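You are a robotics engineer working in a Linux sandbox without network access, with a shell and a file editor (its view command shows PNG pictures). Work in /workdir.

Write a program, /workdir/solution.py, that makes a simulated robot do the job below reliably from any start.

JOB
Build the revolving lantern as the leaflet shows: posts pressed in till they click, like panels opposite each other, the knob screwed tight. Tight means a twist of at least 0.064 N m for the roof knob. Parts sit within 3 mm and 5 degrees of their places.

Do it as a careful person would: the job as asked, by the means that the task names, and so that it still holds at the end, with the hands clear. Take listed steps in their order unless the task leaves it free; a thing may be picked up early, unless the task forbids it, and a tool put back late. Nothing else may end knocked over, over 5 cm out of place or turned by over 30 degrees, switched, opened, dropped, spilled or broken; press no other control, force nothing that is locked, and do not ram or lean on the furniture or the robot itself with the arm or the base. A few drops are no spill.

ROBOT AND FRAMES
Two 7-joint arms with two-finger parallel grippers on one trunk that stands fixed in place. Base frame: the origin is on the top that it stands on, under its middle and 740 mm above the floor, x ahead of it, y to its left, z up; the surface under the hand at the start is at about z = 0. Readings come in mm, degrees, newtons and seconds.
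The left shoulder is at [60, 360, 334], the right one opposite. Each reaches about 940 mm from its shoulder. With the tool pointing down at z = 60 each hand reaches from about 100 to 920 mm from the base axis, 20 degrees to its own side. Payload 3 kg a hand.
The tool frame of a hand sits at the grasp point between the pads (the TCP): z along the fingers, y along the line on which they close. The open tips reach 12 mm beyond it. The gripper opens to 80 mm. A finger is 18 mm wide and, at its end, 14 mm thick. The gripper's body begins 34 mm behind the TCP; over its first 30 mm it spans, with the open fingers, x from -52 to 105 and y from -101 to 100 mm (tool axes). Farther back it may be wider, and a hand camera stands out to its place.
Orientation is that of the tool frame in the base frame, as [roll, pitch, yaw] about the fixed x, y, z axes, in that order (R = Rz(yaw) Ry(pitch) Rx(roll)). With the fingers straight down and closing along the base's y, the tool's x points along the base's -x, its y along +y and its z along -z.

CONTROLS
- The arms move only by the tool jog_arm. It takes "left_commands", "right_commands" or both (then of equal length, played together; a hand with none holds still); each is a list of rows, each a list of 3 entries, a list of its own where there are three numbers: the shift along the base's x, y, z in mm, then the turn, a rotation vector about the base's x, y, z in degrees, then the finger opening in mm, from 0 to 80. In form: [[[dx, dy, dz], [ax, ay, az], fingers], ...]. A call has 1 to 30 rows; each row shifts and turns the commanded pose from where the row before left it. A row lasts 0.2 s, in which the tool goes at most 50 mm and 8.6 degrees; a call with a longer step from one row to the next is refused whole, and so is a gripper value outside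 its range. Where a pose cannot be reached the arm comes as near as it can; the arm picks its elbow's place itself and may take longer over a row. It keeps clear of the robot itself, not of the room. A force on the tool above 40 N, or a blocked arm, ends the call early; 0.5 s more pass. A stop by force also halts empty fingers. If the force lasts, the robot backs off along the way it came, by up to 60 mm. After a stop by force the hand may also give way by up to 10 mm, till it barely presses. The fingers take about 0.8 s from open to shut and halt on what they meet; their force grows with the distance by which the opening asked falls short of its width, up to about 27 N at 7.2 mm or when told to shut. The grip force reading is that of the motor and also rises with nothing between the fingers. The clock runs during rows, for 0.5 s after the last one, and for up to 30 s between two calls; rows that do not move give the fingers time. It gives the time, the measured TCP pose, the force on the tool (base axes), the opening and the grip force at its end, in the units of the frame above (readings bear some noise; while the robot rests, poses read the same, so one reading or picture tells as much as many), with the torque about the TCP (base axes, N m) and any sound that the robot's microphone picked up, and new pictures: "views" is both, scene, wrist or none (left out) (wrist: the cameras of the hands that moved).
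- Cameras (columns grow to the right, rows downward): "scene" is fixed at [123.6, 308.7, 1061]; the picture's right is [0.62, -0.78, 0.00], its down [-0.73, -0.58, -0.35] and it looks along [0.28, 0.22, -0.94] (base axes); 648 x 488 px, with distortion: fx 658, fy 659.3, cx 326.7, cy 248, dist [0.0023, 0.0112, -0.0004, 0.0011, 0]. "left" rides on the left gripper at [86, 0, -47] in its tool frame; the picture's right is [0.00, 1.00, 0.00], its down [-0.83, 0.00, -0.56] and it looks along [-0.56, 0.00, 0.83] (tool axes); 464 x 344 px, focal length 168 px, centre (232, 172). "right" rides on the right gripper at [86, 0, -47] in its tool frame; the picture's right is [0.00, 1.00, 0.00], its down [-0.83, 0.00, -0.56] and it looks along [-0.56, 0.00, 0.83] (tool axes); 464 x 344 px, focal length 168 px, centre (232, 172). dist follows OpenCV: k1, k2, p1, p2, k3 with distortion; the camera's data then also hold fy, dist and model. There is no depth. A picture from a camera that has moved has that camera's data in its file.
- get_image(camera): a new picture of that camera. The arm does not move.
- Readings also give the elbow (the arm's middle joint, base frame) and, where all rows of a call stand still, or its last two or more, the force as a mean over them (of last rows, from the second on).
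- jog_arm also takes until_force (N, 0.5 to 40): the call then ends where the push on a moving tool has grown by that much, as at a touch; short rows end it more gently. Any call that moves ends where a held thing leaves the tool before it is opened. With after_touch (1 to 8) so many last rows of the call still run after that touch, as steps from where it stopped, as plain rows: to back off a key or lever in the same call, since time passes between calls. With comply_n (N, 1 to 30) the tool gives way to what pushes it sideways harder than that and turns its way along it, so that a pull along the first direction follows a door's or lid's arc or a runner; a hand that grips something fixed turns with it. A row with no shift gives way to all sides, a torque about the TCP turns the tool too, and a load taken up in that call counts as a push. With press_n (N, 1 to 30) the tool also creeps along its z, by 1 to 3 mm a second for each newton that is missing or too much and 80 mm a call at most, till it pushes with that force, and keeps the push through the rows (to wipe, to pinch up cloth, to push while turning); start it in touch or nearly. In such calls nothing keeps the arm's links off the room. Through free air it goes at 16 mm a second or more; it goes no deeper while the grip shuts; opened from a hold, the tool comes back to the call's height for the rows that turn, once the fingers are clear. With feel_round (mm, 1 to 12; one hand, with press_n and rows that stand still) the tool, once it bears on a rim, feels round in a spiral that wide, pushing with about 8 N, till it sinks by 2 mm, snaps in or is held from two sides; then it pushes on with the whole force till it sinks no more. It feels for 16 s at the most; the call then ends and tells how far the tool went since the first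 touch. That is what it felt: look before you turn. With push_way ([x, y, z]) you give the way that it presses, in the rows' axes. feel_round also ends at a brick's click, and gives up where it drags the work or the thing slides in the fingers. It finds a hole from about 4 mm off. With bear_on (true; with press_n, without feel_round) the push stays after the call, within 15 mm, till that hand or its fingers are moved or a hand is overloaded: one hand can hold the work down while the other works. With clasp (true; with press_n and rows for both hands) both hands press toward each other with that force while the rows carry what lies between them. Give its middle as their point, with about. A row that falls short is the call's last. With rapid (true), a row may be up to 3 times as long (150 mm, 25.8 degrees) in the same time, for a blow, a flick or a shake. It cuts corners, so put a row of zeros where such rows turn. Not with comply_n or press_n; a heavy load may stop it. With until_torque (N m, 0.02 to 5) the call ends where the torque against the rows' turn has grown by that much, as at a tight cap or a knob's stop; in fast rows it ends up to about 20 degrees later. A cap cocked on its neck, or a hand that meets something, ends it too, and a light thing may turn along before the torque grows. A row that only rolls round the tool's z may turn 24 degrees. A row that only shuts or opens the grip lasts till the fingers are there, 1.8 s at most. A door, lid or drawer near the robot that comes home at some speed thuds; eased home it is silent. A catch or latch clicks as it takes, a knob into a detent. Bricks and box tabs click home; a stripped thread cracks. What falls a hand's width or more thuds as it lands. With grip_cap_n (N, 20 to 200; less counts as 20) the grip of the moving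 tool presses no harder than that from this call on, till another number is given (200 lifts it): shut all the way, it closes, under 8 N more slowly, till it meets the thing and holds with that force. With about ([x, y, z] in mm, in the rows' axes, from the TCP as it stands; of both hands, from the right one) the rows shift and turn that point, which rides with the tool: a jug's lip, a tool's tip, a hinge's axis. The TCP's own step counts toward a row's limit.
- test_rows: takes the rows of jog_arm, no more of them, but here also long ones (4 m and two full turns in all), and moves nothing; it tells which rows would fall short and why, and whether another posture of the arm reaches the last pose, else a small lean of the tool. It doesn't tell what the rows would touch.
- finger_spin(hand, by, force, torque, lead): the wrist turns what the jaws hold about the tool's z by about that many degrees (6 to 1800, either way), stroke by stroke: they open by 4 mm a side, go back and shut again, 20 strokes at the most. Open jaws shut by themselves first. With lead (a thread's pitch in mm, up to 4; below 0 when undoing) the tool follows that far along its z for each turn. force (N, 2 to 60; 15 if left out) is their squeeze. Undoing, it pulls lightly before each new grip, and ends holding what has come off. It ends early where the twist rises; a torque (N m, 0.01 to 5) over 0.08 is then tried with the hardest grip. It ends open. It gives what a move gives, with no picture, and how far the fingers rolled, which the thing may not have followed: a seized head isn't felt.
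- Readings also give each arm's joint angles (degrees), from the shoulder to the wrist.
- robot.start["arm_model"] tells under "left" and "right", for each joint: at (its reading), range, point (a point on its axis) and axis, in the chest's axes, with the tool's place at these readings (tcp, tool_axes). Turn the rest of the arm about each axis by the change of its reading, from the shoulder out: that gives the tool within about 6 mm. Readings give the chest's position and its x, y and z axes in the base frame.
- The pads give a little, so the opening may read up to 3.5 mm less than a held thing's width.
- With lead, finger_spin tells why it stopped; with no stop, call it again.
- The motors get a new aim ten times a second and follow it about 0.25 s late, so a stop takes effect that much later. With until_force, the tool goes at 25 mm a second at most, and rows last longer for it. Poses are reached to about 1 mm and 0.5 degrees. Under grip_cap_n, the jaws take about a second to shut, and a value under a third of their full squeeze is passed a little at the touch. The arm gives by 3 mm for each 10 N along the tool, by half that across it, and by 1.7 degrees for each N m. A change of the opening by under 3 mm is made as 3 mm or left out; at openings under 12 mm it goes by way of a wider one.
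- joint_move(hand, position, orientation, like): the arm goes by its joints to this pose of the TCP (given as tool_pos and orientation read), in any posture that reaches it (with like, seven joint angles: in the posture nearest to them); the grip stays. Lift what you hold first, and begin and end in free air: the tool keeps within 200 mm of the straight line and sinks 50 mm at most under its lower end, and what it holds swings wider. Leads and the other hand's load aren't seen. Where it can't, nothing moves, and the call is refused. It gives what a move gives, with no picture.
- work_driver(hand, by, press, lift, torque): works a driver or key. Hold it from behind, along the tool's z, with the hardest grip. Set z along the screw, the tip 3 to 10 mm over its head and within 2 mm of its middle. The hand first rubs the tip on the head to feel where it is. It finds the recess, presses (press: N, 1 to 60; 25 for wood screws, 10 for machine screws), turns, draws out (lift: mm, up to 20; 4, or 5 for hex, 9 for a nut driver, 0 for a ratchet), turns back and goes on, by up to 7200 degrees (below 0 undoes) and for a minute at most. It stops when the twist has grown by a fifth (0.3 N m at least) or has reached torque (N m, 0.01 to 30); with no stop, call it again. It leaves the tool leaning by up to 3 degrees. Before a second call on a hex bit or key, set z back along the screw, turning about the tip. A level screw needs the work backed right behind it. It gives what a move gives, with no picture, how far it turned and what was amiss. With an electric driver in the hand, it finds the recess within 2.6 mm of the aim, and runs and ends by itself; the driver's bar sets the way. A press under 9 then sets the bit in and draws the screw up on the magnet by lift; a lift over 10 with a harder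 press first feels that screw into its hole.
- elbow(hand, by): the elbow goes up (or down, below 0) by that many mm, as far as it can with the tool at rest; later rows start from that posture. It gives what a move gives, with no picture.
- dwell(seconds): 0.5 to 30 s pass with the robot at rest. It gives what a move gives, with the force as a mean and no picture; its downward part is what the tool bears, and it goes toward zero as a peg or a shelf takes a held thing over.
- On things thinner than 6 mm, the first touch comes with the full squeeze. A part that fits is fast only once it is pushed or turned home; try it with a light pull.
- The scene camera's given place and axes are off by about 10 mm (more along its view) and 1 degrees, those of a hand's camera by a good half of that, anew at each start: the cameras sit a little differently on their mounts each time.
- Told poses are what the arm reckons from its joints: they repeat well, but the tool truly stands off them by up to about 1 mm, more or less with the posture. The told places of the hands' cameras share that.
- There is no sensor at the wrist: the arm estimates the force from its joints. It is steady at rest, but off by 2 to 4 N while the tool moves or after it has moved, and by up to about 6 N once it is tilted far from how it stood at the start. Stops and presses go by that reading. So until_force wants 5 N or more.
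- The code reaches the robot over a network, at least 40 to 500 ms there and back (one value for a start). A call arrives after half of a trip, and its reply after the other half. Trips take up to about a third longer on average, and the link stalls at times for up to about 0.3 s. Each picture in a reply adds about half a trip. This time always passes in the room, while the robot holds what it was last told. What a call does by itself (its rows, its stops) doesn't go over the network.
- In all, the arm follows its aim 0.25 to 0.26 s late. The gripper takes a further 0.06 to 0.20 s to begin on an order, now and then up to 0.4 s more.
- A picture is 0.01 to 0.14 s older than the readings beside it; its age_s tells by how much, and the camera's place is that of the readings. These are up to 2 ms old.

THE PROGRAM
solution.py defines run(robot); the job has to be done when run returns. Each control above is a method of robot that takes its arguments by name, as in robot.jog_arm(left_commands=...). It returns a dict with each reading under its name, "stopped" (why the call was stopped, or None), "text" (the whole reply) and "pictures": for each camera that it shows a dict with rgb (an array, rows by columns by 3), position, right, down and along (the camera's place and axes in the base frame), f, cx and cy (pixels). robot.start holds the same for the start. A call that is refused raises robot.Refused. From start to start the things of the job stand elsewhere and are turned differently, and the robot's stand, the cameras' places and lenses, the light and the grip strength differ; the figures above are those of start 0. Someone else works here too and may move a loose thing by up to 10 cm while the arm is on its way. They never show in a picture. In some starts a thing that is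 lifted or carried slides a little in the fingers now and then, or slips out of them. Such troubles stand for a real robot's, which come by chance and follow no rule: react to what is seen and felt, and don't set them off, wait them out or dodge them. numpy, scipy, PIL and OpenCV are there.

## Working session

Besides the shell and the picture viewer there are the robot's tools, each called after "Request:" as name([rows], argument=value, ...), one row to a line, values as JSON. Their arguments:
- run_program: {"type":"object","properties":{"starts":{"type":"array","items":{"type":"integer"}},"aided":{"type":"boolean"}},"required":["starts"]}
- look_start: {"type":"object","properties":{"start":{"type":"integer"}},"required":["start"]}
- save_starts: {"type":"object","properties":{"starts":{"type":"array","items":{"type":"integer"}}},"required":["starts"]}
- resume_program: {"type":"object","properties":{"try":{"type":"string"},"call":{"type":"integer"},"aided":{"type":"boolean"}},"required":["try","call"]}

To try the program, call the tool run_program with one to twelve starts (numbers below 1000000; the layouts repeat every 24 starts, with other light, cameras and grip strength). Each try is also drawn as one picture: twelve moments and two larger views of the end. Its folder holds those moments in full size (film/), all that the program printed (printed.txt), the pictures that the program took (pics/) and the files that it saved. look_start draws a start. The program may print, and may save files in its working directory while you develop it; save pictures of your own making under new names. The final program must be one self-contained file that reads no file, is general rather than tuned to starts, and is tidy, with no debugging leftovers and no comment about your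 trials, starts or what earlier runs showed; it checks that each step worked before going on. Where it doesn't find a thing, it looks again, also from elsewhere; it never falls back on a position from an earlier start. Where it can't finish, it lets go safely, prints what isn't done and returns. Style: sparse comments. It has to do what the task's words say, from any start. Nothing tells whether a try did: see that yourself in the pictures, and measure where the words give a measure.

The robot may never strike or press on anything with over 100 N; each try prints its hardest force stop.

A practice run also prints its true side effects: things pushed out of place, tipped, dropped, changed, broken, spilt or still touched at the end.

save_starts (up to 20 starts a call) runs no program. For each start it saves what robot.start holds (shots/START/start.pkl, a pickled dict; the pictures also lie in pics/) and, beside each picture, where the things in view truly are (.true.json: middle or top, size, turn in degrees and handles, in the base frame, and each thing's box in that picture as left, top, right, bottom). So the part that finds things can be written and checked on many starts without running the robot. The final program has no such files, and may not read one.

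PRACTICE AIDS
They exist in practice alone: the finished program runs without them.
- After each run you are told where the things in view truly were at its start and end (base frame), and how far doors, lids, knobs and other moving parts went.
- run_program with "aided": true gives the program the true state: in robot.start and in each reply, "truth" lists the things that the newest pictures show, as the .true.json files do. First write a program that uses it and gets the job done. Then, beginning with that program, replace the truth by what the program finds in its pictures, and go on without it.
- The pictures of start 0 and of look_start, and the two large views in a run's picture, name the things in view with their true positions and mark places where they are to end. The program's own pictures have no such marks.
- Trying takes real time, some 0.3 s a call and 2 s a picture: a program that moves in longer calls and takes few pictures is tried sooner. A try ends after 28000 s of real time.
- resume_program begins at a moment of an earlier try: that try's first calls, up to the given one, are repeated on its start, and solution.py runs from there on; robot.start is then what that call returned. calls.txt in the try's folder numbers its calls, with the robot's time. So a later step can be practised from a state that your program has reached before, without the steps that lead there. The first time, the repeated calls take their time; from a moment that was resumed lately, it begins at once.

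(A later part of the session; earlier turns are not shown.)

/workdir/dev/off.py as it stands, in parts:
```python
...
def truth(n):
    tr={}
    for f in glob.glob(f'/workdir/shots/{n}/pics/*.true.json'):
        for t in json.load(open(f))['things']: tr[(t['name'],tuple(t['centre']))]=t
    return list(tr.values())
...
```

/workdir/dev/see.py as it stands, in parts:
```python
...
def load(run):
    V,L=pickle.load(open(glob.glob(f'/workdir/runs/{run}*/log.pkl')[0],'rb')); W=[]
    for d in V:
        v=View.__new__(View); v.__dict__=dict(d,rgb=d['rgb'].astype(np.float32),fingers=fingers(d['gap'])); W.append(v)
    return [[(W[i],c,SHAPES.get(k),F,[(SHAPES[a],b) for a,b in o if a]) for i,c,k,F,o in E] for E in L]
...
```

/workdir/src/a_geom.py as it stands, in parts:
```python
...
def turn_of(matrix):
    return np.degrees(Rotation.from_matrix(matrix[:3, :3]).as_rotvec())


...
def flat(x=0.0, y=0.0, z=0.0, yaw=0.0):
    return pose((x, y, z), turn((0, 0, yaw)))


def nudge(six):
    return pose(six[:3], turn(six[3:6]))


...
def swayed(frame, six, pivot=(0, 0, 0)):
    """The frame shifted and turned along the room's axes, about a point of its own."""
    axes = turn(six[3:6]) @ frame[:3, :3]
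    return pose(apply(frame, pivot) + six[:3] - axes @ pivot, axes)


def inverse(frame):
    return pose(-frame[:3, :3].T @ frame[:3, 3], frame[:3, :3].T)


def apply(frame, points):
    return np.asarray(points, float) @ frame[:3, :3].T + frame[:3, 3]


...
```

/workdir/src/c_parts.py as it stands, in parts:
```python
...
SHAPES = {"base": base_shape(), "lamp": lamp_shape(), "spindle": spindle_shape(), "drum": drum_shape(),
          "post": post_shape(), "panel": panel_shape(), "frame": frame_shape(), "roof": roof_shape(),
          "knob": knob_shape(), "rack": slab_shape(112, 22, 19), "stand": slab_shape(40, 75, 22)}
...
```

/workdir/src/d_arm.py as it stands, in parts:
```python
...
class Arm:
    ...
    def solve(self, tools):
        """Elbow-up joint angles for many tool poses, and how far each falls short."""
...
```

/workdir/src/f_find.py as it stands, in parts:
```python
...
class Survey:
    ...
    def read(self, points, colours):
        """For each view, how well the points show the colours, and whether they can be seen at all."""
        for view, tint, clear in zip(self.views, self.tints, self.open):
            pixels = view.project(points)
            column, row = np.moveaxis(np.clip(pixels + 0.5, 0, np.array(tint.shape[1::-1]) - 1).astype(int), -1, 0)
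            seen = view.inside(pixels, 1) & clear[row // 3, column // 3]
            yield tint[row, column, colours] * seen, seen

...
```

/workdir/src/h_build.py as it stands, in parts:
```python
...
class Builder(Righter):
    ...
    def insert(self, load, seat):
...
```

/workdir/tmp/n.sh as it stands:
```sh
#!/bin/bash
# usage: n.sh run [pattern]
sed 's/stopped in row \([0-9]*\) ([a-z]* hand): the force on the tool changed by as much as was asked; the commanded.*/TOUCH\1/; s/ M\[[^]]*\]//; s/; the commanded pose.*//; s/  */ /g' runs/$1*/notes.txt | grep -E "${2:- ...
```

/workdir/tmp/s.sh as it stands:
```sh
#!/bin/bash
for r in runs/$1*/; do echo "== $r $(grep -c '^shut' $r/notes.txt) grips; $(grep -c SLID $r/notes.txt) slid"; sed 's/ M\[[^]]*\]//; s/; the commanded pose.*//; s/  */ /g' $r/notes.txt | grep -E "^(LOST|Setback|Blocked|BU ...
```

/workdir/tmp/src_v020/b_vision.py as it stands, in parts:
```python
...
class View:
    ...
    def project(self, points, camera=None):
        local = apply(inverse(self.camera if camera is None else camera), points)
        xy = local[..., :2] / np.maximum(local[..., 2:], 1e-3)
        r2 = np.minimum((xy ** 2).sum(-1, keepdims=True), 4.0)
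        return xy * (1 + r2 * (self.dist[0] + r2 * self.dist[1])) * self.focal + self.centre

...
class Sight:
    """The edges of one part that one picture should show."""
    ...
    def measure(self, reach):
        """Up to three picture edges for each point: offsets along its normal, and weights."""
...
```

```bash
cd /workdir; tmp/s.sh 024 140; for s in 28 33 34 35; do echo "--- $s"; tmp/n.sh 024_start$s | grep -E "lens|== |shut|held lamp|err lamp|^in |MISS|truth round|down" | head -16; done
```

```text
== runs/024_start28/ 3 grips; 2 slid
found base [232.6 -85.59 2.48] 0.00
 OFF yellow lantern panel 4
 OFF red lantern panel 4
MISS lamp 5.64
MISS lamp 5.62
MISS lamp 5.49
MISS lamp 13.41
MISS lamp 5.68
MISS lamp 5.44
MISS lamp 12.71
MISS lamp 13.83
Blocked: the lamp does not go into its place
MISS lamp 5.48
MISS lamp 5.53
MISS lamp 5.44
MISS lamp 5.45
MISS lamp 5.64
MISS lamp 5.41
MISS lamp 13.18
MISS lamp 13.47
Blocked: the lamp does not go into its place
MISS lamp 5.45
MISS lamp 5.53
MISS lamp 12.14
MISS lamp 7.58
MISS lamp 5.43
MISS lamp 5.76
MISS lamp 13.54
MISS lamp 13.22
Blocked: the lamp does not go into its place
Setback: the lamp could not be brought to its place
found lamp [159.52 251.14 18.72] 0.49
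MISS lamp 5.72
MISS lamp 5.12
MISS lamp 4.82
MISS lamp 11.72
MISS lamp 12.32
MISS lamp 11.43
MISS lamp 5.23
MISS lamp 12.43
Blocked: the lamp does not go into its place
MISS lamp 9.85
MISS lamp 10.72
MISS lamp 9.82
MISS lamp 11.03
MISS lamp 10.53
MISS lamp 9.23
MISS lamp 7.73
MISS lamp 11.43
Blocked: the lamp does not go into its place
MISS lamp 9.22
MISS lamp 8.72
MISS lamp 7.22
MISS lamp 8.72
MISS lamp 7.94
MISS lamp 8.21
MISS lamp 7.01
MISS lamp 8.82
Blocked: the lamp does not go into its place
Setback: the lamp could not be brought to its place
found lamp [155.29 253.96 16.49] 0.63
JOINT MOVE right hand would fall short: row 1 (row 1: the arm would meet the other arm; short by 21.0 mm and 0.0 degrees; another posture of
LOST lamp l t903 [206.5 181.9 164.8] F[-1.5 -0.3 -0.4] gap 0.0/29 stopped in row 6 (left hand): the held thing left the tool
Setback: the lamp is not in the fingers
found lamp [215.69 210.88 15.34] 0.00
<run_path>.Failed: the lamp is not to be found
doubts []
== runs/024_start29/ 1 grips; 0 slid
 OFF grooved post 10
 OFF grooved post 7
 OFF grooved post 6
 OFF roof knob 20
Setback: the lamp could not be reached: the lamp is not where it was
found lamp [143.22 537.86 14.04] 0.00
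Setback: the spindle could not be reached: the left hand was stopped over the spindle
found spindle [283.75 380.3 56.33] 0.89
<run_path>.Failed: the spindle is not to be found
doubts []
== runs/024_start31/ 11 grips; 0 slid
 OFF grooved post 7
 OFF grooved post 6
 OFF grooved post 4
<run_path>.Failed: no way to bring the panel to its place
doubts []
== runs/024_start33/ 4 grips; 9 slid
 OFF round lamp 6
 OFF grooved post 5
 OFF roof knob 8
MISS lamp 12.99
MISS lamp 5.72
MISS lamp 4.19
MISS lamp 12.29
MISS lamp 10.97
MISS lamp 4.28
MISS lamp 12.08
MISS lamp 12.36
Blocked: the lamp does not go into its place
MISS lamp 5.00
MISS lamp 4.98
MISS lamp 5.15
MISS lamp 4.93
MISS lamp 5.08
MISS lamp 5.14
MISS lamp 12.62
MISS lamp 12.64
Blocked: the lamp does not go into its place
Setback: the lamp could not be brought to its place
found lamp [606.47 336.99 16.27] 0.14
MISS lamp 4.63
MISS lamp 4.64
MISS lamp 5.12
MISS lamp 13.05
MISS lamp 4.89
MISS lamp 4.59
MISS lamp 5.13
MISS lamp 12.97
Blocked: the lamp does not go into its place
MISS lamp 4.73
MISS lamp 4.87
MISS lamp 5.01
MISS lamp 12.62
MISS lamp 4.59
MISS lamp 12.41
MISS lamp 12.23
MISS lamp 12.78
Blocked: the lamp does not go into its place
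MISS lamp 4.93
MISS lamp 4.36
MISS lamp 4.71
MISS lamp 12.64
MISS lamp 4.59
MISS lamp 4.71
MISS lamp 12.16
MISS lamp 12.84
Blocked: the lamp does not go into its place
Setback: the lamp could not be brought to its place
found lamp [606.57 336.52 16.32] 0.32
MISS lamp 4.56
MISS lamp 4.48
MISS lamp 4.81
MISS lamp 12.80
MISS lamp 12.11
MISS lamp 4.59
MISS lamp 11.94
MISS lamp 12.80
Blocked: the lamp does not go into its place
MISS lamp 4.51
MISS lamp 4.28
MISS lamp 4.57
MISS lamp 12.54
MISS lamp 4.53
MISS lamp 11.79
MISS lamp 4.49
MISS lamp 12.83
Blocked: the lamp does not go into its place
MISS lamp 5.27
MISS lamp 5.36
MISS lamp 5.30
MISS lamp 12.91
MISS lamp 12.30
MISS lamp 5.07
MISS lamp 12.58
MISS lamp 13.17
Blocked: the lamp does not go into its place
Setback: the lamp could not be brought to its place
found lamp [605.98 335.45 16.38] 0.31
MISS lamp 4.43
MISS lamp 4.59
MISS lamp 11.86
MISS lamp 13.36
MISS lamp 4.99
MISS lamp 4.70
MISS lamp 5.11
MISS lamp 13.01
Blocked: the lamp does not go into its place
MISS lamp 6.67
MISS lamp 6.76
MISS lamp 4.78
MISS lamp 12.61
MISS lamp 4.86
MISS lamp 6.72
MISS lamp 12.50
MISS lamp 13.13
Blocked: the lamp does not go into its place
MISS lamp 5.43
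MISS lamp 5.40
MISS lamp 5.27
MISS lamp 13.22
MISS lamp 5.02
MISS lamp 5.05
MISS lamp 12.94
MISS lamp 13.31
Blocked: the lamp does not go into its place
Setback: the lamp could not be brought to its place
found lamp [606.26 334.23 16.33] 0.50
<run_path>.Failed: no way to bring the lamp to its place
doubts []
== runs/024_start34/ 17 grips; 1 slid
MISS lamp 4.38
MISS lamp 4.25
MISS lamp 4.05
MISS lamp 11.86
MISS lamp 4.12
MISS lamp 4.35
MISS lamp 12.04
MISS lamp 12.58
Blocked: the lamp does not go into its place
MISS lamp 4.40
MISS lamp 4.54
MISS lamp 4.35
MISS lamp 4.36
MISS lamp 4.53
MISS lamp 4.42
MISS lamp 11.99
MISS lamp 12.34
Blocked: the lamp does not go into its place
MISS lamp 4.15
MISS lamp 4.37
MISS lamp 4.39
MISS lamp 12.15
MISS lamp 4.37
MISS lamp 4.29
MISS lamp 11.74
MISS lamp 12.29
Blocked: the lamp does not go into its place
Setback: the lamp could not be brought to its place
found lamp [247.44 375.98 13.21] 0.00
MISS lamp 4.63
MISS lamp 4.34
MISS lamp 10.71
MISS lamp 4.24
MISS lamp 4.28
MISS lamp 4.20
MISS lamp 11.92
MISS lamp 12.42
Blocked: the lamp does not go into its place
MISS lamp 4.25
MISS frame 4.64
MISS frame 3.86
MISS frame 4.04
MISS frame 4.24
MISS frame 3.95
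MISS frame 3.92
MISS frame 18.10
MISS frame 18.42
Blocked: the frame does not go into its place
MISS frame 3.95
MISS frame 4.00
MISS frame 3.89
MISS frame 4.26
MISS frame 4.14
MISS frame 3.95
MISS frame 18.30
MISS frame 18.14
Blocked: the frame does not go into its place
MISS frame 3.83
MISS frame 4.01
MISS frame 3.91
MISS frame 18.18
MISS frame 3.86
MISS frame 4.15
MISS frame 17.95
MISS frame 18.03
Blocked: the frame does not go into its place
Setback: the frame could not be brought to its place
found frame [276.37 119.85 4.32] 0.13
MISS frame 4.13
MISS frame 3.81
MISS frame 4.12
MISS frame 15.00
MISS frame 3.78
MISS frame 14.57
MISS frame 4.00
MISS frame 17.62
Blocked: the frame does not go into its place
MISS frame 18.09
MISS frame 3.68
MISS frame 3.60
MISS frame 3.90
MISS frame 3.56
found base [231.17 -64.44 2.34] 0.00
<run_path>.Failed: the base is not to be found
doubts []
== runs/024_start35/ 13 grips; 3 slid
 OFF round lamp 4
 OFF roof knob 12
MISS lamp 4.27
MISS lamp 4.40
MISS spindle 14.01
Setback: the drum could not be reached: the drum is not where it was
found drum [ 471.14 -152.79 30.12] 0.00
<run_path>.Failed: no way to bring the knob to its place
doubts []
--- 28
#0 lens left [ 2.89 0.14 -4.66 -0.09 0.16 -0.34 -1.63 -1.57 1.06] 0.96
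#1 lens right [ 2.11 -4.05 5.35 0.21 0.31 -0.41 1.8 -0.15 -0.57] 0.56
#4 lens right [ 1.14 -4.76 7.75 0.43 0.45 -0.38 -4.32 -3.82 0.57] 0.93
== left 10.26 tilt 42 yaw 90 [ 0.59 -0.68] 
down [-0.24 0.01 0.16] l t243 [156.7 243.2 28.5] F[-0.6 -1.2 0.4] gap 52.0/0 
shut l t244 [156.8 243.3 28.3] F[ 0.2 -1.7 0.3] gap 32.2/37 
== left 0.00 tilt 42 yaw 170 [0. 0.] 
#8 held lamp 0.08 0.11 1.82
 err lamp [-1.5 0.7 6.2] tilt 0 1.5
#10 held lamp 0.87 1.75 1.80
 err lamp [-1.1 0.6 6.2] tilt 2 1.2
#12 held lamp 0.87 1.75 1.83
 err lamp [-1.7 0.3 6.7] tilt 1 0.1
in 19.64 l t263 [243.3 -92.2 42. ] F[-3. -1.1 0.5] gap 32.2/37 TOUCH5
MISS lamp 5.64
#14 held lamp 0.85 1.74 1.87
--- 33
#0 lens left [-5.93 -4.29 -0.72 0.1 -0.14 -1.15 1.95 2.22 0.36] 0.99
#1 lens right [-1.62 4.42 -0.87 -0.01 -0.3 0.72 0.48 0.66 -1.17] 0.96
== left 0.45 tilt 0 yaw 80 [0. 0.] 
down [-0.93 0.2 0.35] l t155 [606.4 337. 23.8] F[-0.2 -1.7 0.6] gap 52.0/0 
shut l t156 [606.4 337. 23.9] F[-0.5 -1.5 0.8] gap 34.2/27 
== left 0.00 tilt 0 yaw 89 [0. 0.] 
#5 held lamp 0.68 1.30 1.38
 err lamp [0.1 0.2 3.5] tilt 0 1.2
#7 held lamp 0.56 1.05 1.20
 err lamp [ 0.5 -0.2 2.9] tilt 1 1.1
#9 held lamp 0.55 1.04 1.27
 err lamp [-1.1 0.4 5.8] tilt 0 2.8
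#11 held lamp 0.62 1.24 1.24
 err lamp [-1. 0.1 5.1] tilt 3 0.1
in 26.99 l t175 [198.3 -62.1 45. ] F[ 0.1 -1.9 -0.3] gap 34.0/27 TOUCH4
MISS lamp 12.99
--- 34
#0 lens left [ 1.06 6.05 -15.78 0.15 -0.04 -0.02 -1.74 5.23 -0.2 ] 0.92
#1 lens right [ 2.89 1.98 4.82 -0.24 -0.08 0.48 0.03 0.01 -0.24] 0.97
== left 4.90 tilt 42 yaw -150 [0. 0.] 
down [ 0.39 -0.74 -0.28] l t178 [254.4 380.9 28.4] F[-1.8 -3.8 0.7] gap 52.1/0 
shut l t180 [254.3 380.9 28.4] F[-1.8 -3.7 0.8] gap 32.1/37 
== left 0.00 tilt 42 yaw 31 [0. 0.] 
#5 held lamp 0.20 0.32 2.00
 err lamp [-1.1 0.5 4.9] tilt 1 1.9
#7 held lamp 1.00 2.00 2.00
 err lamp [-0.8 -0.3 4.9] tilt 2 0.7
#9 held lamp 1.00 2.00 2.00
 err lamp [-0.8 0.2 5.1] tilt 2 0.2
in 18.38 l t201 [233.7 -68.6 41.6] F[ 0.3 0.5 -0.2] gap 32.1/38 TOUCH5
MISS lamp 4.38
#11 held lamp 1.00 2.00 2.00
 err lamp [-1. 0. 4.2] tilt 1 0.2
--- 35
#0 lens left [-1.05 -1.96 -7.54 -0.06 0.52 -0.23 -0.86 2.63 0.73] 0.98
#1 lens right [ 0.22 1.21 -0.05 -0.23 0.12 0.52 0.17 0.58 -1.24] 0.96
== left 3.55 tilt 12 yaw 110 [0. 0.] 
down [-0.41 -0.27 -0.81] l t152 [492.5 425.4 25.7] F[-2.4 -0.7 0.1] gap 51.4/0 
shut l t154 [492.5 425.3 25.2] F[-2.6 -1. 0.2] gap 35.0/26 
== left 0.00 tilt 12 yaw 108 [0. 0.] 
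#5 held lamp 0.56 1.01 1.11
 err lamp [ 1.1 -0.4 1.7] tilt 0 0.5
#7 held lamp 0.64 1.19 1.30
 err lamp [1.3 0.6 1.8] tilt 1 0.4
#9 held lamp 0.58 1.04 1.28
 err lamp [0.4 1.2 3.8] tilt 1 3.2
#11 held lamp 0.62 1.19 1.15
 err lamp [-0.4 -0. 4.4] tilt 2 0.2
in 18.27 l t172 [219. -40.1 39. ] F[-0.4 -0.7 1. ] gap 35.0/27 TOUCH6
MISS lamp 4.27
```

```bash
cd /workdir; cat dev/see.py dev/data.py | head -120; ls runs | tail -30; ls shots | head -3; ls shots/0 shots/0/*
```

```text
import sys,pickle,glob
sys.path.insert(0,'/workdir/dev')
for f in sorted(glob.glob('/workdir/src/[a-h]_*.py')): exec(open(f).read())
np.set_printoptions(precision=2,suppress=True,linewidth=170)
from mont import mont
def load(run):
    V,L=pickle.load(open(glob.glob(f'/workdir/runs/{run}*/log.pkl')[0],'rb')); W=[]
    for d in V:
        v=View.__new__(View); v.__dict__=dict(d,rgb=d['rgb'].astype(np.float32),fingers=fingers(d['gap'])); W.append(v)
    return [[(W[i],c,SHAPES.get(k),F,[(SHAPES[a],b) for a,b in o if a]) for i,c,k,F,o in E] for E in L]
def overlay(entries,size=520,pad=14,dots=True,box=None):
    v=entries[-1][0]; entries=[e for e in entries if e[0] is v]
    SS=[Sight(*e) for e in entries]; SS=[S for S in SS if len(S.points)]
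    if box is None:
        a=np.vstack([S.pixels for S in SS]) if SS else np.array([[150,120],[310,330]])
        c=(a.min(0)+a.max(0))/2; h=np.ptp(a,axis=0).max()/2+pad
    else: c=np.array(box[:2],float); h=box[2]
    s=size/(2*h); M=np.array([[s,0,size/2-s*c[0]],[0,s,size/2-s*c[1]]])
    im=cv2.warpAffine(v.rgb[:,:,::-1].astype(np.uint8),M,(size,size),flags=cv2.INTER_CUBIC)
    for S in SS if dots else []:
        S.measure(2); ok=((np.abs(S.offsets)<0.9)&(S.weights>0.15)).any(1)
        for p,o in zip(S.pixels,ok): cv2.circle(im,tuple(int(round(t*16)) for t in M@[*p,1]),24,(0,255,0) if o else (255,0,255),-1,cv2.LINE_AA,4)
    return im
if __name__=='__main__':
    L=load(sys.argv[1]); ims=[]
    for t in sys.argv[2].split(','):
        n=int(t.rstrip('rf')); ims.append((t,overlay(L[n],int(sys.argv[4]) if len(sys.argv)>4 else 480,dots='r' not in t,box=(232,172,232) if 'f' in t else None)))
    mont(ims,'/workdir/tmp/a.png',int(sys.argv[3]) if len(sys.argv)>3 else 4,1)
def ortho(v,cam,F,xr,yr,s=8,grid=10):
    xs=np.arange(xr[0],xr[1],1/s); ys=np.arange(yr[1],yr[0],-1/s)
    P=F[:3,3]+xs[None,:,None]*F[:3,0]+ys[:,None,None]*F[:3,1]
    im=cv2.remap(v.rgb[:,:,::-1].astype(np.uint8),v.project(P,cam).astype(np.float32),None,cv2.INTER_CUBIC)
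    for y in range(int(np.ceil(yr[0]/grid)*grid),int(yr[1]),grid):
        r=int((yr[1]-y)*s); cv2.line(im,(0,r),(14,r),(255,255,0),1); cv2.putText(im,str(y),(16,r+4),0,0.4,(255,255,0),1)
    for x in range(int(np.ceil(xr[0]/grid)*grid),int(xr[1]),grid):
        c=int((x-xr[0])*s); cv2.line(im,(c,im.shape[0]-12),(c,im.shape[0]),(255,255,0),1); cv2.putText(im,str(x),(c-6,im.shape[0]-14),0,0.4,(255,255,0),1)
    return im

def bundle(make,d0,groups,sp=(1.5,1.5,1.5,1,1,1),sd=1.5,reaches=(4,3,2,2,2),fixed=()):
    """groups: list of (F,[(view,cam,others)])"""
    names=[k for k in d0 if k not in fixed]; n=len(names); x=np.zeros(n+6*len(groups)); prior=np.array([sd]*n+list(sp)*len(groups))
    shape=lambda x: make(**dict(d0,**{k:d0[k]+x[i] for i,k in enumerate(names)}))
    for reach in reaches:
        sh0=shape(x); alt=[shape(x+0.01*np.eye(len(x))[i]) for i in range(n)]; J=[];O=[];W=[];E=[]
        for g,(F0,vs) in enumerate(groups):
            p=x[n+6*g:n+6*g+6]; F=F0@nudge(p)
            for v,c,o in vs:
                S=Sight(v,c,sh0,F,o); E.append((v,c,sh0,F,o))
                if not len(S.points): continue
                S.measure(reach); j=np.zeros((len(S.points),len(x))); eye=apply(inverse(F),c[:3,3])
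                f=lambda G,P:((v.project(apply(G,P),c)-S.pixels)*S.normal).sum(1)/0.01
                for i in range(n): j[:,i]=f(F,alt[i].outline(eye)[S.keep,:3])
                for i in range(6): j[:,n+6*g+i]=f(F0@nudge(p+0.01*np.eye(6)[i]),S.points)
                J.append(j);O.append(S.offsets);W.append(S.weights)
        J,O,W=np.vstack(J),np.vstack(O),np.vstack(W); ch=np.zeros(len(x))
        for w in np.geomspace(reach*.6,reach*.25,5):
            m=O-(J@ch)[:,None]; vo=W*np.exp(-.5*(m/w)**2); pk=vo.argmax(1)[:,None]; wt=np.take_along_axis(vo,pk,1)[:,0]/.36
            N=J.T@(J*wt[:,None])+np.diag(prior**-2.); ch=np.linalg.solve(N,J.T@(wt*np.take_along_axis(O,pk,1)[:,0])-x/prior**2)
        x=x+ch
    sg=np.sqrt(np.diag(np.linalg.inv(N)))
    print('share %.2f'%((np.abs(m)<.9)&(W>.15)).any(1).mean(),' '.join(f'{k}={d0[k]+x[i]:.2f}({sg[i]:.2f})' for i,k in enumerate(names)),'mean pose',x[n:].reshape(-1,6).mean(0))
    return E
def gather(runs,kind,least=0.7,far=230):
    G=[]; seen=set()
    for r in runs:
        for E in load(r):
            for v,c,sh,F,o in E:
                key=(id(v),tuple((F[:3,3]/20).round()))
                if sh is SHAPES[kind] and key not in seen and np.linalg.norm(c[:3,3]-F[:3,3])<far:
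                    S=Sight(v,c,sh,F,o)
                    if len(S.points)<20: continue
                    S.measure(2)
                    if ((np.abs(S.offsets)<0.9)&(S.weights>0.15)).any(1).mean()>least: G.append((F,[(v,c,o)])); seen.add(key)
        globals().setdefault('KEEP',[]).append(G)
    return G
import sys,os
sys.path.insert(0,'/workdir/dev')
from see import *
import see
def surveys():
    f='/workdir/tmp/surveys.pkl'
    D=pickle.load(open(f,'rb')) if os.path.exists(f) else {}
    new=False
    for r in sorted(glob.glob('/workdir/runs/*/truth.pkl')):
        name=r.split('/')[-2]
        if name in D or not os.path.exists(r.replace('truth','log')): continue
        X=pickle.load(open(r.replace('truth','log'),'rb'))
        if len(X)!=2: D[name]=None; continue
        V,L=X
        E=[e for e in L[:6] if len(e)>=5 and e[0][2]=='base' and not e[0][4]]
        D[name]=([V[e[0]] for e in E[0]],pickle.load(open(r,'rb'))) if E else None; new=True
    if new: pickle.dump(D,open(f,'wb'))
    return {k:v for k,v in D.items() if v}
def views_of(V,G=None):
    G=G or vars(see); W=[]
    for d in V:
        v=G['View'].__new__(G['View']); v.__dict__=dict(d,rgb=d['rgb'].astype(np.float32),fingers=G['fingers'](d['gap'])); W.append(v)
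    return W
if __name__=='__main__':
    for k,(V,T) in surveys().items():
        o=[]
        for v in views_of(V):
            P=lift(GRID[(GRID[...,0]>120)&(GRID[...,0]<500)&(GRID[...,1]>-200)&(GRID[...,1]<480)],0); px=v.project(P); px=px[v.inside(px)&(px[:,1]<220)]
            o.append(str(np.median(v.sample(px[None,:30000])[0],0).astype(int)) if len(px)>500 else '-')
        print(k,len(T),*o)
013_start6
014_start12
014_start20
014_start3
014_start30
015_start14
015_start22
015_start3
016_start8
017_start14
017_start22
017_start3
017_start8
018_start14
018_start22
018_start3
019_start22
020_start1
020_start22
020_start3
021_start1
022_start1
023_start25
023_start27
024_start28
024_start29
024_start31
024_start33
024_start34
024_start35
0
1
10
shots/0/start.pkl

shots/0:
pics
start.pkl

shots/0/pics:
000_left.json
000_left.png
000_left.true.json
000_right.json
000_right.png
000_right.true.json
000_scene.json
000_scene.png
000_scene.true.json
```

```bash
cd /workdir; python3 - <<'E'
import pickle,glob
for f in sorted(glob.glob('runs/024*/truth.pkl'))+sorted(glob.glob('runs/02[0-3]*/truth.pkl')):
    T=pickle.load(open(f,'rb'))
    print(f,[(t['name'][:12],t['foot_top_z']) for t in T if t['name'] in('round lamp','lantern base','top frame')])
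E
tmp/n.sh 024_start33 | head -40; tmp/n.sh 024_start34 | sed -n 1,30p
```

```text
runs/024_start28/truth.pkl [('lantern base', [0.0, 22.0]), ('round lamp', [0.0, 24.0]), ('top frame', [0.0, 11.0])]
runs/024_start29/truth.pkl [('lantern base', [0.0, 22.0]), ('round lamp', [0.0, 24.0]), ('top frame', [0.0, 11.0])]
runs/024_start31/truth.pkl [('lantern base', [0.0, 22.0]), ('round lamp', [0.0, 24.0]), ('top frame', [0.0, 11.0])]
runs/024_start33/truth.pkl [('lantern base', [0.0, 22.0]), ('round lamp', [0.0, 24.0]), ('top frame', [0.0, 11.0])]
runs/024_start34/truth.pkl [('lantern base', [0.0, 22.0]), ('round lamp', [0.0, 24.0]), ('top frame', [0.0, 11.0])]
runs/024_start35/truth.pkl [('lantern base', [0.0, 22.0]), ('round lamp', [0.0, 24.0]), ('top frame', [0.0, 11.0])]
runs/020_start1/truth.pkl [('lantern base', [0.0, 22.0]), ('round lamp', [0.0, 24.0]), ('top frame', [0.0, 11.0])]
runs/020_start22/truth.pkl [('lantern base', [0.0, 22.0]), ('round lamp', [0.0, 24.0]), ('top frame', [0.0, 11.0])]
runs/020_start3/truth.pkl [('lantern base', [0.0, 22.0]), ('round lamp', [0.0, 24.0]), ('top frame', [0.0, 11.0])]
runs/023_start25/truth.pkl [('lantern base', [0.0, 22.0]), ('round lamp', [0.0, 24.0]), ('top frame', [0.0, 11.0])]
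runs/023_start27/truth.pkl [('lantern base', [0.0, 22.0]), ('round lamp', [0.0, 24.0]), ('top frame', [0.0, 11.0])]
stock base [[0.82, 0.22, 0.02]]
stock frame [[0.7, 0.26, 0.02]]
stock roof [[0.76, 0.38, 0.0], [0.63, 0.37, 0.01]]
stock rack [[0.53, 0.48, 0.08], [0.5, 0.31, 0.03]]
stock stand [[0.43, 0.39, 0.01], [0.47, 0.34, 0.01]]
stock drum [[0.75, 0.43, 0.0]]
stock lamp [[0.66, 0.28, 0.0], [0.7, 0.16, 0.0]]
stock knob [[0.82, 0.36, 92.0], [0.82, 0.36, 0.0]]
#0 lens left [-5.93 -4.29 -0.72 0.1 -0.14 -1.15 1.95 2.22 0.36] 0.99
#1 lens right [-1.62 4.42 -0.87 -0.01 -0.3 0.72 0.48 0.66 -1.17] 0.96
#2 survey
stock base [[0.92, 0.43, 0.02]]
stock frame [[0.88, 0.45, 0.02]]
stock roof [[0.88, 0.5, 0.03]]
stock rack [[0.65, 0.57, 0.08], [0.52, 0.48, 0.02]]
stock stand [[0.61, 0.56, 0.02], [0.48, 0.37, 0.01]]
stock drum [[0.77, 0.46, 0.0]]
stock lamp [[0.77, 0.24, 0.0], [0.65, 0.29, 0.0]]
stock knob [[0.89, 0.62, 0.0], [0.89, 0.52, 92.0]]
 OFF round lamp 6
 OFF grooved post 5
 OFF roof knob 8
== left 0.45 tilt 0 yaw 80 [0. 0.] 
#3 refit lamp [-1.97 -7.68 0.94 -0. -0. -0.01] 0.94
#4 refit lamp [-0.22 1.01 1.5 -0.01 0. -0.01] 0.97
down [-0.93 0.2 0.35] l t155 [606.4 337. 23.8] F[-0.2 -1.7 0.6] gap 52.0/0 
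shut l t156 [606.4 337. 23.9] F[-0.5 -1.5 0.8] gap 34.2/27 
== left 0.00 tilt 0 yaw 89 [0. 0.] 
#5 held lamp 0.68 1.30 1.38
 err lamp [0.1 0.2 3.5] tilt 0 1.2
#6 lantern [-0.47 -0.47 0.03 -0. 0. 1.23] 0.97
#7 held lamp 0.56 1.05 1.20
 err lamp [ 0.5 -0.2 2.9] tilt 1 1.1
#8 lantern [ 0.02 0.08 -0.02 0.01 0.01 -0.02] 0.92
off [ 0.56 0.05 -1.17] [ 1.02 -0.35 -0. ]
#9 held lamp 0.55 1.04 1.27
SLID [ 2.15 -0.23 -2.41] [-0.1 -2.75 -0. ]
 err lamp [-1.1 0.4 5.8] tilt 0 2.8
#10 lantern [-0.11 -0.17 0.27 -0. 0. 0.02] 0.92
off [-0.8 1.31 2.46] [-2.68 0.7 -0.01]
stock base [[0.85, 0.13, 0.01]]
stock frame [[0.84, 0.41, 0.02]]
stock roof [[0.77, 0.28, 0.01], [0.63, 0.21, 0.01]]
stock rack [[0.7, 0.45, 0.12], [0.56, 0.4, 0.07]]
stock stand [[0.53, 0.35, 0.04], [0.44, 0.38, 0.01]]
stock drum [[0.68, 0.5, 0.0]]
stock lamp [[0.81, 0.29, 0.0]]
stock knob [[0.86, 0.51, 92.0], [0.86, 0.5, 84.95]]
#0 lens left [ 1.06 6.05 -15.78 0.15 -0.04 -0.02 -1.74 5.23 -0.2 ] 0.92
#1 lens right [ 2.89 1.98 4.82 -0.24 -0.08 0.48 0.03 0.01 -0.24] 0.97
#2 survey
stock base [[0.93, 0.9, 0.03]]
stock frame [[0.89, 0.93, 0.02]]
stock roof [[0.88, 0.9, 0.01]]
stock rack [[0.73, 0.56, 0.04], [0.64, 0.53, 0.07]]
stock stand [[0.74, 0.65, 0.11]]
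stock drum [[0.76, 0.74, 0.01]]
stock lamp [[0.83, 0.65, 0.0]]
stock knob [[0.9, 0.78, 84.02], [0.9, 0.78, 84.12]]
 no right 3.46 tilt 12 yaw 40 [0. 0.] short: row 5, 6, 7, 8, 9, 10, 11, 12, 13, 14 (row 5: the arm would meet the other arm; short by 33.0 mm and 2.0 degrees; no clear po
 no right 3.72 tilt 12 yaw -140 [0. 0.] short: row 7, 8, 9, 10, 11, 12, 13, 14, 15, 16 (row 7: the arm would meet the other arm; short by 45.0 mm and 13.0 degrees; no cle
 no right 4.72 tilt 0 yaw -40 [0. 0.] short: row 5, 6, 7, 8, 9, 10, 11, 12, 13, 14 (row 5: the arm would meet the other arm; short by 33.0 mm and 4.0 degrees; no clear po
== left 4.90 tilt 42 yaw -150 [0. 0.] 
#3 refit lamp [ 1.4 1.34 -0.05 0. 0. 0. ] 0.93
#4 refit lamp [-0.15 0.16 0.31 -0. 0. -0. ] 0.96
down [ 0.39 -0.74 -0.28] l t178 [254.4 380.9 28.4] F[-1.8 -3.8 0.7] gap 52.1/0 
shut l t180 [254.3 380.9 28.4] F[-1.8 -3.7 0.8] gap 32.1/37 
== left 0.00 tilt 42 yaw 31 [0. 0.] 
#5 held lamp 0.20 0.32 2.00
SLID [ 3.95 -0. 2.32] [ 0. -1.91 -0. ]
```

```bash
cd /workdir; python3 - <<'E'
import pickle,glob,json
T=pickle.load(open('runs/024_start34/truth.pkl','rb'))
for t in T[:3]: print(t)
for s in (0,1,5,10,11):
    S=pickle.load(open(f'shots/{s}/start.pkl','rb'))
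    for h in('left','right'):
        p=S['pictures'][h]; print(s,h,{k:v for k,v in p.items() if k!='rgb'}, S[h+'_tool_pos'])
E
ls runs/024_start34 runs/024_start34/pics | head -20
```

```text
{'name': 'lantern base', 'centre': [245.0, -61.0, 11.0], 'size': [140.0, 140.0, 22.0], 'yaw': -159.0, 'tilt': 0, 'foot_top_z': [0.0, 22.0]}
{'name': 'red lantern panel', 'centre': [443.0, 326.0, 59.0], 'size': [98.0, 3.0, 108.0], 'yaw': -60.0, 'tilt': 2, 'foot_top_z': [5.0, 113.0]}
{'name': 'yellow lantern panel', 'centre': [512.0, 367.0, 59.0], 'size': [98.0, 3.0, 108.0], 'yaw': -60.0, 'tilt': 2, 'foot_top_z': [5.0, 113.0]}
0 left {'position': array([-16.1, 779.7, 300.4]), 'right': array([-3.0e-04,  1.0e+00,  2.3e-03]), 'down': array([ 0.826 , -0.0011,  0.5636]), 'along': array([ 0.5636,  0.0021, -0.826 ]), 'f': 167.5, 'cx': 232.0, 'cy': 172.0, 'age_s': 0.043} [69.4, 780.2, 253.4]
0 right {'position': array([395.4,  69.5, 319.1]), 'right': array([-7.e-04,  1.e+00, -2.e-04]), 'down': array([8.267e-01, 6.000e-04, 5.626e-01]), 'along': array([ 5.626e-01,  2.000e-04, -8.267e-01]), 'f': 167.5, 'cx': 232.0, 'cy': 172.0, 'age_s': 0.031} [480.1, 69.5, 272.8]
1 left {'position': array([399.3, 461.7, 295.5]), 'right': array([ 0.0017,  1.    , -0.0013]), 'down': array([ 8.273e-01, -7.000e-04,  5.617e-01]), 'along': array([ 0.5617, -0.0021, -0.8273]), 'f': 167.5, 'cx': 232.0, 'cy': 172.0, 'age_s': 0.018} [485.3, 461.8, 248.0]
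1 right {'position': array([545.4,  18.4, 296.7]), 'right': array([ 4.0e-04,  1.0e+00, -1.5e-03]), 'down': array([8.274e-01, 5.000e-04, 5.616e-01]), 'along': array([ 0.5616, -0.0014, -0.8274]), 'f': 167.5, 'cx': 232.0, 'cy': 172.0, 'age_s': 0.038} [630.7, 19.2, 250.6]
5 left {'position': array([222.2, 448. , 398.7]), 'right': array([-4.e-04,  1.e+00,  5.e-04]), 'down': array([0.8278, 0.    , 0.561 ]), 'along': array([ 5.610e-01,  6.000e-04, -8.278e-01]), 'f': 167.5, 'cx': 232.0, 'cy': 172.0, 'age_s': 0.031} [308.3, 448.4, 351.2]
5 right {'position': array([492.4,   7.6, 359. ]), 'right': array([-4.e-04,  1.e+00,  3.e-04]), 'down': array([8.279e-01, 2.000e-04, 5.609e-01]), 'along': array([ 5.609e-01,  4.000e-04, -8.279e-01]), 'f': 167.5, 'cx': 232.0, 'cy': 172.0, 'age_s': 0.037} [577.7, 8.5, 312.7]
10 left {'position': array([330.1, 560.9, 400. ]), 'right': array([ 6.e-04,  1.e+00, -3.e-04]), 'down': array([ 8.258e-01, -3.000e-04,  5.640e-01]), 'along': array([ 5.640e-01, -6.000e-04, -8.258e-01]), 'f': 167.5, 'cx': 232.0, 'cy': 172.0, 'age_s': 0.036} [415.3, 560.9, 352.8]
10 right {'position': array([474.7, -11.6, 376.8]), 'right': array([ 0.e+00,  1.e+00, -5.e-04]), 'down': array([8.259e-01, 2.000e-04, 5.638e-01]), 'along': array([ 5.638e-01, -5.000e-04, -8.259e-01]), 'f': 167.5, 'cx': 232.0, 'cy': 172.0, 'age_s': 0.019} [560.1, -12.5, 330.1]
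11 left {'position': array([405.2, 457.8, 343.2]), 'right': array([1.5e-03, 1.0e+00, 5.0e-04]), 'down': array([ 0.8272, -0.0015,  0.5618]), 'along': array([ 5.618e-01, -5.000e-04, -8.272e-01]), 'f': 167.5, 'cx': 232.0, 'cy': 172.0, 'age_s': 0.081} [491.5, 458.3, 296.1]
11 right {'position': array([399.7,   8.8, 308.2]), 'right': array([ 1.4e-03,  1.0e+00, -4.0e-04]), 'down': array([ 0.8276, -0.001 ,  0.5613]), 'along': array([ 0.5613, -0.0012, -0.8276]), 'f': 167.5, 'cx': 232.0, 'cy': 172.0, 'age_s': 0.081} [485.1, 9.7, 261.5]
runs/024_start34:
calls.txt
film
film.png
log.pkl
notes.txt
pics
printed.txt
solution.py
truth.pkl

runs/024_start34/pics:
000_left.json
000_left.png
000_right.json
000_right.png
000_scene.json
000_scene.png
012_right.json
012_right.png
```

```bash
cd /workdir; cat > tmp/k1.py <<'E'
import sys; sys.path.insert(0,'/workdir/dev')
from see import *
import copy
NAMES={'lantern base':'base','top frame':'frame','lantern roof':'roof'}
def cal(run,hand,free,kinds=('base',),use_survey=False,tight=True,show=None):
    L=load(run); T=pickle.load(open(glob.glob(f'/workdir/runs/{run}*/truth.pkl')[0],'rb'))
    notes=open(glob.glob(f'/workdir/runs/{run}*/notes.txt')[0]).read().split('\n')
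    idx=[int(l.split()[0][1:]) for l in notes if l.startswith('#') and 'lens '+hand in l][-1]
    E=L[idx]; views=[e[0] for e in E]; lens0=inverse(E[0][0].told)@E[0][1]
    x0=np.r_[lens0[:3,3],turn_of(lens0)]
    if use_survey:
        s=[int(l.split()[0][1:]) for l in notes if l.startswith('#') and 'survey' in l][0]
        views+= [e[0] for e in L[s] if e[0].hand==hand]
    TH=[(NAMES[t['name']],flat(*t['centre'][:2],0,t['yaw'])) for t in T if NAMES.get(t['name']) in kinds]
    b=E[0][3]; tb=[F for k,F in TH if k=='base'][0]
    others=E[0][4]
    n=10+3*len(TH)
    def layout(x):
        out=[]
        for v in views:
            w=copy.copy(v); w.focal=v.focal*(1+x[6]/100); w.dist=np.array([x[7]/100,0,0,0,0]); w.centre=v.centre+x[8:10]
            for i,(k,F) in enumerate(TH):
                p=x[10+3*i:13+3*i]
                out.append((w,v.told@nudge(x[:6]),SHAPES[k],swayed(F,np.array([p[0],p[1],0,0,0,p[2]])),[(a,c) for a,c in others if a is not SHAPES[k]]))
        return out
    sp=np.array([8,8,10,1,1,1]+[3 if 'f' in free else 1e-3,2 if 'k' in free else 1e-3]+[3 if 'c' in free else 1e-3]*2+([0.3,0.3,0.3] if tight else [8,8,4])*len(TH))
    x=np.zeros(n); x[:6]=x0
    for reach in (8,6,4,3,2,2,2):
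        en=layout(x); S=[Sight(*e) for e in en]; used=[i for i,s in enumerate(S) if len(s.points)]
        for i in used: S[i].measure(reach)
        def sh(y):
            e=layout(y); return np.concatenate([((e[i][0].project(apply(e[i][3],S[i].points),e[i][1])-S[i].pixels)*S[i].normal).sum(1) for i in used])
        J=np.column_stack([sh(x+d)/0.01 for d in np.eye(n)*0.01]); O=np.vstack([S[i].offsets for i in used]); W=np.vstack([S[i].weights for i in used]); ch=np.zeros(n)
        for w in np.geomspace(reach*.6,reach*.25,5):
            m=O-(J@ch)[:,None]; vo=W*np.exp(-.5*(m/w)**2); pk=vo.argmax(1)[:,None]; wt=np.take_along_axis(vo,pk,1)[:,0]/.36
            N=J.T@(J*wt[:,None])+np.diag(sp**-2.); ch=np.linalg.solve(N,J.T@(wt*np.take_along_axis(O,pk,1)[:,0])-x/sp**2)
        x=x+ch
    r=np.take_along_axis(m,pk,1)[:,0]; ok=(np.abs(r)<.9)&(np.take_along_axis(W,pk,1)[:,0]>.15)
    print(run,hand,'%-4s'%free,'T' if tight else 'F','share %.2f rms %.2f'%(ok.mean(),np.sqrt((r[ok]**2).mean())),x[:10],x[10:13])
    return x,layout
if __name__=='__main__':
  for run,hand in (('024_start34','left'),('024_start33','left'),('024_start28','left'),('024_start28','right'),('024_start35','left')):
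    cal(run,hand,'',tight=False); cal(run,hand,'')
    for free in ('','f','fk','fkc'): cal(run,hand,free,('base','frame','roof'),True)
    print()
E
python3 tmp/k1.py
```

```text
024_start34 left      F share 0.94 rms 0.25 [  0.89   3.96 -12.42   0.11  -0.01   0.04  -0.    -0.    -0.     0.  ] [0.54 0.28 0.11]
024_start34 left      T share 0.94 rms 0.25 [  0.95   3.96 -12.42   0.11  -0.03   0.08  -0.    -0.    -0.     0.  ] [0.52 0.27 0.06]
024_start34 left      T share 0.93 rms 0.24 [  0.65   3.85 -12.55   0.1    0.06  -0.09  -0.    -0.     0.    -0.  ] [0.49 0.31 0.25]
024_start34 left f    T share 0.93 rms 0.24 [  0.63   3.83 -12.42   0.09   0.07  -0.09  -0.06  -0.     0.    -0.  ] [0.48 0.3  0.25]
024_start34 left fk   T share 0.93 rms 0.24 [  0.63   3.83 -12.42   0.09   0.07  -0.09  -0.06  -0.     0.    -0.  ] [0.48 0.3  0.25]
024_start34 left fkc  T share 0.93 rms 0.24 [  0.62   3.69 -12.32   0.13   0.08  -0.08  -0.1    0.01   0.02  -0.25] [0.48 0.29 0.24]

024_start33 left      F share 0.98 rms 0.27 [-5.93 -5.51  1.11  0.05 -0.14 -1.17 -0.    0.   -0.    0.  ] [-0.42 -0.79  1.48]
024_start33 left      T share 0.98 rms 0.27 [-4.1  -5.57  1.03  0.07 -0.74 -0.17 -0.    0.   -0.    0.  ] [-0.34 -0.85  0.31]
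024_start33 left      T share 0.94 rms 0.26 [-4.36 -5.48  0.69  0.08 -0.65 -0.26 -0.   -0.   -0.    0.  ] [-0.35 -0.84  0.42]
024_start33 left f    T share 0.94 rms 0.26 [-4.51 -5.52  1.18  0.08 -0.61 -0.27 -0.26 -0.   -0.    0.  ] [-0.36 -0.84  0.45]
024_start33 left fk   T share 0.94 rms 0.25 [-4.48 -5.57  1.16  0.06 -0.62 -0.26 -0.13 -0.11 -0.    0.  ] [-0.37 -0.85  0.44]
024_start33 left fkc  T share 0.94 rms 0.25 [-4.49 -5.45  1.07  0.03 -0.62 -0.27 -0.1  -0.12 -0.03  0.19] [-0.37 -0.84  0.45]

024_start28 left      F share 0.96 rms 0.30 [ 2.66 -2.52 -0.3  -0.13  0.24 -0.61 -0.   -0.   -0.    0.  ] [-0.19  0.48  0.47]
024_start28 left      T share 0.96 rms 0.30 [ 3.22 -2.45 -0.28 -0.12  0.05 -0.28 -0.   -0.   -0.    0.  ] [-0.18  0.47  0.08]
024_start28 left      T share 0.94 rms 0.25 [ 3.13 -2.44 -0.33 -0.1   0.08 -0.23 -0.   -0.   -0.    0.  ] [-0.17  0.46  0.06]
024_start28 left f    T share 0.94 rms 0.25 [ 3.08 -2.46 -0.14 -0.1   0.1  -0.24 -0.1  -0.   -0.    0.  ] [-0.18  0.46  0.06]
024_start28 left fk   T share 0.94 rms 0.25 [ 3.08 -2.46 -0.14 -0.11  0.1  -0.24 -0.09 -0.   -0.    0.  ] [-0.18  0.46  0.06]
024_start28 left fkc  T share 0.94 rms 0.25 [ 3.06 -2.35 -0.16 -0.13  0.09 -0.25 -0.08 -0.01 -0.03  0.17] [-0.17  0.47  0.07]

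024_start28 right      F share 0.96 rms 0.28 [ 1.32 -6.51 10.12  0.19  0.4  -0.57  0.   -0.   -0.   -0.  ] [-0.12  0.57 -0.21]
024_start28 right      T share 0.96 rms 0.28 [ 1.19 -6.51 10.11  0.19  0.44 -0.66  0.   -0.   -0.   -0.  ] [-0.1   0.56 -0.11]
024_start28 right      T share 0.94 rms 0.31 [ 1.2  -6.52 10.28  0.2   0.44 -0.87  0.    0.    0.   -0.  ] [-0.11  0.57  0.11]
024_start28 right f    T share 0.94 rms 0.31 [ 1.21 -6.52 10.21  0.2   0.43 -0.87  0.04  0.    0.   -0.  ] [-0.11  0.58  0.11]
024_start28 right fk   T share 0.94 rms 0.31 [ 1.17 -6.52 10.12  0.2   0.45 -0.88 -0.02  0.13  0.   -0.  ] [-0.11  0.58  0.12]
024_start28 right fkc  T share 0.94 rms 0.30 [ 1.41 -6.63 10.13  0.25  0.48 -0.84 -0.03  0.11  0.38 -0.27] [-0.09  0.57  0.06]

024_start35 left      F share 0.98 rms 0.26 [-1.28 -2.53 -6.57 -0.07  0.6  -0.35 -0.   -0.   -0.   -0.  ] [-0.05 -0.68  0.6 ]
024_start35 left      T share 0.98 rms 0.26 [-0.51 -2.52 -6.59 -0.06  0.35  0.08 -0.   -0.   -0.   -0.  ] [-0.01 -0.67  0.1 ]
024_start35 left      T share 0.92 rms 0.27 [-0.02 -2.38 -6.89 -0.04  0.18  0.48 -0.   -0.   -0.    0.  ] [ 0.01 -0.69 -0.33]
024_start35 left f    T share 0.92 rms 0.28 [-0.15 -2.42 -6.4  -0.04  0.22  0.46 -0.24 -0.   -0.    0.  ] [-0.   -0.69 -0.3 ]
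024_start35 left fk   T share 0.92 rms 0.28 [-0.14 -2.45 -6.43 -0.05  0.21  0.47 -0.19 -0.03 -0.    0.  ] [-0.   -0.69 -0.31]
024_start35 left fkc  T share 0.92 rms 0.27 [-0.23 -2.41 -6.49 -0.07  0.2   0.46 -0.18 -0.03 -0.14  0.09] [-0.   -0.69 -0.3 ]
```

```bash
cd /workdir; tmp/n.sh 024_start29 | tail -42; echo; tmp/n.sh 024_start31 | tail -30;  echo; tmp/n.sh 024_start35 | tail -12; grep -n "stop" runs/024_start31/printed.txt | head; grep -n -i "above\|force on" runs/024_start31/calls.txt | grep -v "changed by" | head
```

```text
 no right 5.56 tilt 0 yaw -45 [0. 0.] short: row 12, 13, 14, 15, 16, 17 (row 12: the arm would meet the other arm; short by 35.0 mm and 0.0 degrees; another posture of th
 no right 9.80 tilt 12 yaw 165 [0. 0.] short: row 9, 10, 11, 12, 13, 14, 15, 16, 17, 18 (row 9: the arm would meet the other arm; short by 48.0 mm and 2.0 degrees; no cle
 no right 6.37 tilt 0 yaw 35 [ 0.46 -0.78] short: row 14, 16 (row 14: the arm would meet the other arm; short by 12.0 mm and 0.0 degrees; another posture of the arm reach
 no right 4.81 tilt 12 yaw -25 [0. 0.] short: row 10, 11, 12, 13, 14, 15, 16, 17, 18 (row 10: the arm would meet the other arm; short by 17.0 mm and 0.0 degrees; no clear
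 no right 8.10 tilt 12 yaw -145 [ 0.45 -0.78] short: row 13, 14, 15 (row 13: the arm would meet the other arm; short by 11.0 mm and 0.0 degrees; another posture of the ar
 no right 8.88 tilt 12 yaw -55 [ 0.46 -0.77] short: row 12, 13, 14, 15, 16 (row 12: the arm would meet the other arm; short by 24.0 mm and 0.0 degrees; another posture of
 no right 12.39 tilt 24 yaw 65 [0.31 0.85] short: row 13, 14, 15, 16, 17, 18, 19, 20 (row 13: the arm would meet the other arm; short by 60.0 mm and 0.0 degrees; no clear
 no right 4.06 tilt 0 yaw 5 [0. 0.] short: row 13, 14, 15, 16, 17, 18 (row 13: the arm would meet the other arm; short by 35.0 mm and 0.0 degrees; another posture of the 
 no right 11.40 tilt 12 yaw 165 [ 0.46 -0.78] short: row 12, 13, 14, 15, 16 (row 12: the arm would meet the other arm; short by 12.0 mm and 0.0 degrees; another posture o
 no right 12.10 tilt 12 yaw -115 [0. 0.] short: row 9, 10, 11, 12, 13, 14, 15, 16, 17, 18 (row 9: the arm would meet the other arm; short by 30.0 mm and 3.0 degrees; no c
== left 14.19 tilt 12 yaw 15 [0. 0.] 
#16 refit spindle [-4.32 -1.31 0.71 -0.23 0.87 0. ] 0.85
#17 refit spindle [ 0.41 -0.33 1.28 -0.06 -0.05 0. ] 0.89
down [ -8.24 0.22 -34.31] l t319 [285.4 380.6 143.7] F[-1. -0.4 0.1] gap 26.5/0 left hand out of reach, approached as far as the arm can: row 3 (row 3: the arm would meet
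Setback: the spindle could not be reached: the left hand was stopped over the spindle
search rack [[0.63, 0.35, 0.08]] [328.92 374.88 2.17]
#18 refit spindle [-0.2 -1.68 -0.09 1.27 -0.38 -0.01] 0.06
#19 refit spindle [0. 0. 0. 0. 0. 0.] 0.00
#20 search spindle [] None
search rack [[0.78, 0.46, 0.08], [0.64, 0.51, 0.09]] [376.59 373.3 -2.67]
#21 refit spindle [-3.7 -1.51 -0.11 0.36 -0.01 -0.01] 0.30
#22 refit spindle [-0.86 1.34 0.28 -0.22 1.77 -0.01] 0.24
#23 search spindle [] None
 truth brass spindle [285.0, 380.0, 56.0] -97.00 0 [4.0, 108.0]
found spindle [283.75 380.3 56.33] 0.89
EXC Traceback (most recent call last):
 File "solution.py", line 2028, in run
 try: d.survey(); d.compare(); d.build(); d.note('DONE')
 ~~~~~~~^^
 File "solution.py", line 1950, in build
 self.install("spindle", [axis @ flat(z=20)])
 ~~~~~~~~~~~~^^^^^^^^^^^^^^^^^^^^^^^^^^^^^^^^
 File "solution.py", line 1825, in install
 self.find(last)
 ~~~~~~~~~^^^^^^
 File "solution.py", line 2022, in find
 try: super().find(thing,least)
 ~~~~~~~~~~~~^^^^^^^^^^^^^
 File "solution.py", line 1592, in find
 raise Failed("the %s is not to be found" % thing.kind)
<run_path>.Failed: the spindle is not to be found
doubts []

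off [0.38 0.79 0. ] [ 0.26 -0.13 0.18]
#105 held panel 0.96 2.22 2.27
 pitch -0.00
 err panel [-0. -0.4 -1.1] tilt 1 0.6
#106 lantern [ 0.04 0.06 0.33 -0.01 0.02 -0.01] 0.83
off [-0.71 0.02 0.1 ] [0.43 0.4 0.2 ]
in 21.17 l t710 [227.9 69.7 122.5] F[0.8 1.4 6.9] gap 3.1/23 TOUCH25
press 20.97 l t712 [228.1 69.5 122.3] F[0.8 1.4 6.9] gap 3.1/24 
eased 22.07 l t714 [228.1 69.7 123.4] F[ 2.5 0.8 -0.7] gap 3.1/24 
 truth lantern base [181.0, 44.0, 11.0] -150.00 0 [0.0, 22.0]
 truth red lantern panel [208.0, -3.0, 76.0] -151.00 0 [22.0, 130.0]
 truth yellow lantern panel [228.0, 70.0, 76.0] -61.00 0 [22.0, 130.0]
 truth red lantern panel [154.0, 91.0, 76.0] -150.00 0 [22.0, 130.0]
#107 lantern [ 0.1 0.11 0.41 0.01 0.07 -0.05] 0.84
#108 refit panel [ 1.1 0.73 0.04 0.01 -0.4 -0.36] 1.00
seat panel 1.00 [-0.08 1.32 0.04] [ 0.35 -0.19 -0.36]
EXC Traceback (most recent call last):
 File "solution.py", line 2028, in run
 try: d.survey(); d.compare(); d.build(); d.note('DONE')
 ~~~~~~~^^
 File "solution.py", line 1962, in build
 sides.pop(self.install("panel", sides, "yellow"))
 ~~~~~~~~~~~~^^^^^^^^^^^^^^^^^^^^^^^^^^
 File "solution.py", line 1832, in install
 arm, grasp, slant, top, _ = self.choose(thing, places)
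 ~~~~~~~~~~~^^^^^^^^^^^^^^^
 File "solution.py", line 1345, in choose
 raise Failed("no way to bring the %s to its place" % thing.kind)
<run_path>.Failed: no way to bring the panel to its place
doubts []

 try: d.survey(); d.compare(); d.build(); d.note('DONE')
 ~~~~~~~^^
 File "solution.py", line 1966, in build
 self.install("knob", [self.fitted("roof")[0].seat @ flat(z=61)])
 ~~~~~~~~~~~~^^^^^^^^^^^^^^^^^^^^^^^^^^^^^^^^^^^^^^^^^^^^^^^^^^^^
 File "solution.py", line 1832, in install
 arm, grasp, slant, top, _ = self.choose(thing, places)
 ~~~~~~~~~~~^^^^^^^^^^^^^^^
 File "solution.py", line 1345, in choose
 raise Failed("no way to bring the %s to its place" % thing.kind)
<run_path>.Failed: no way to bring the knob to its place
doubts []
```

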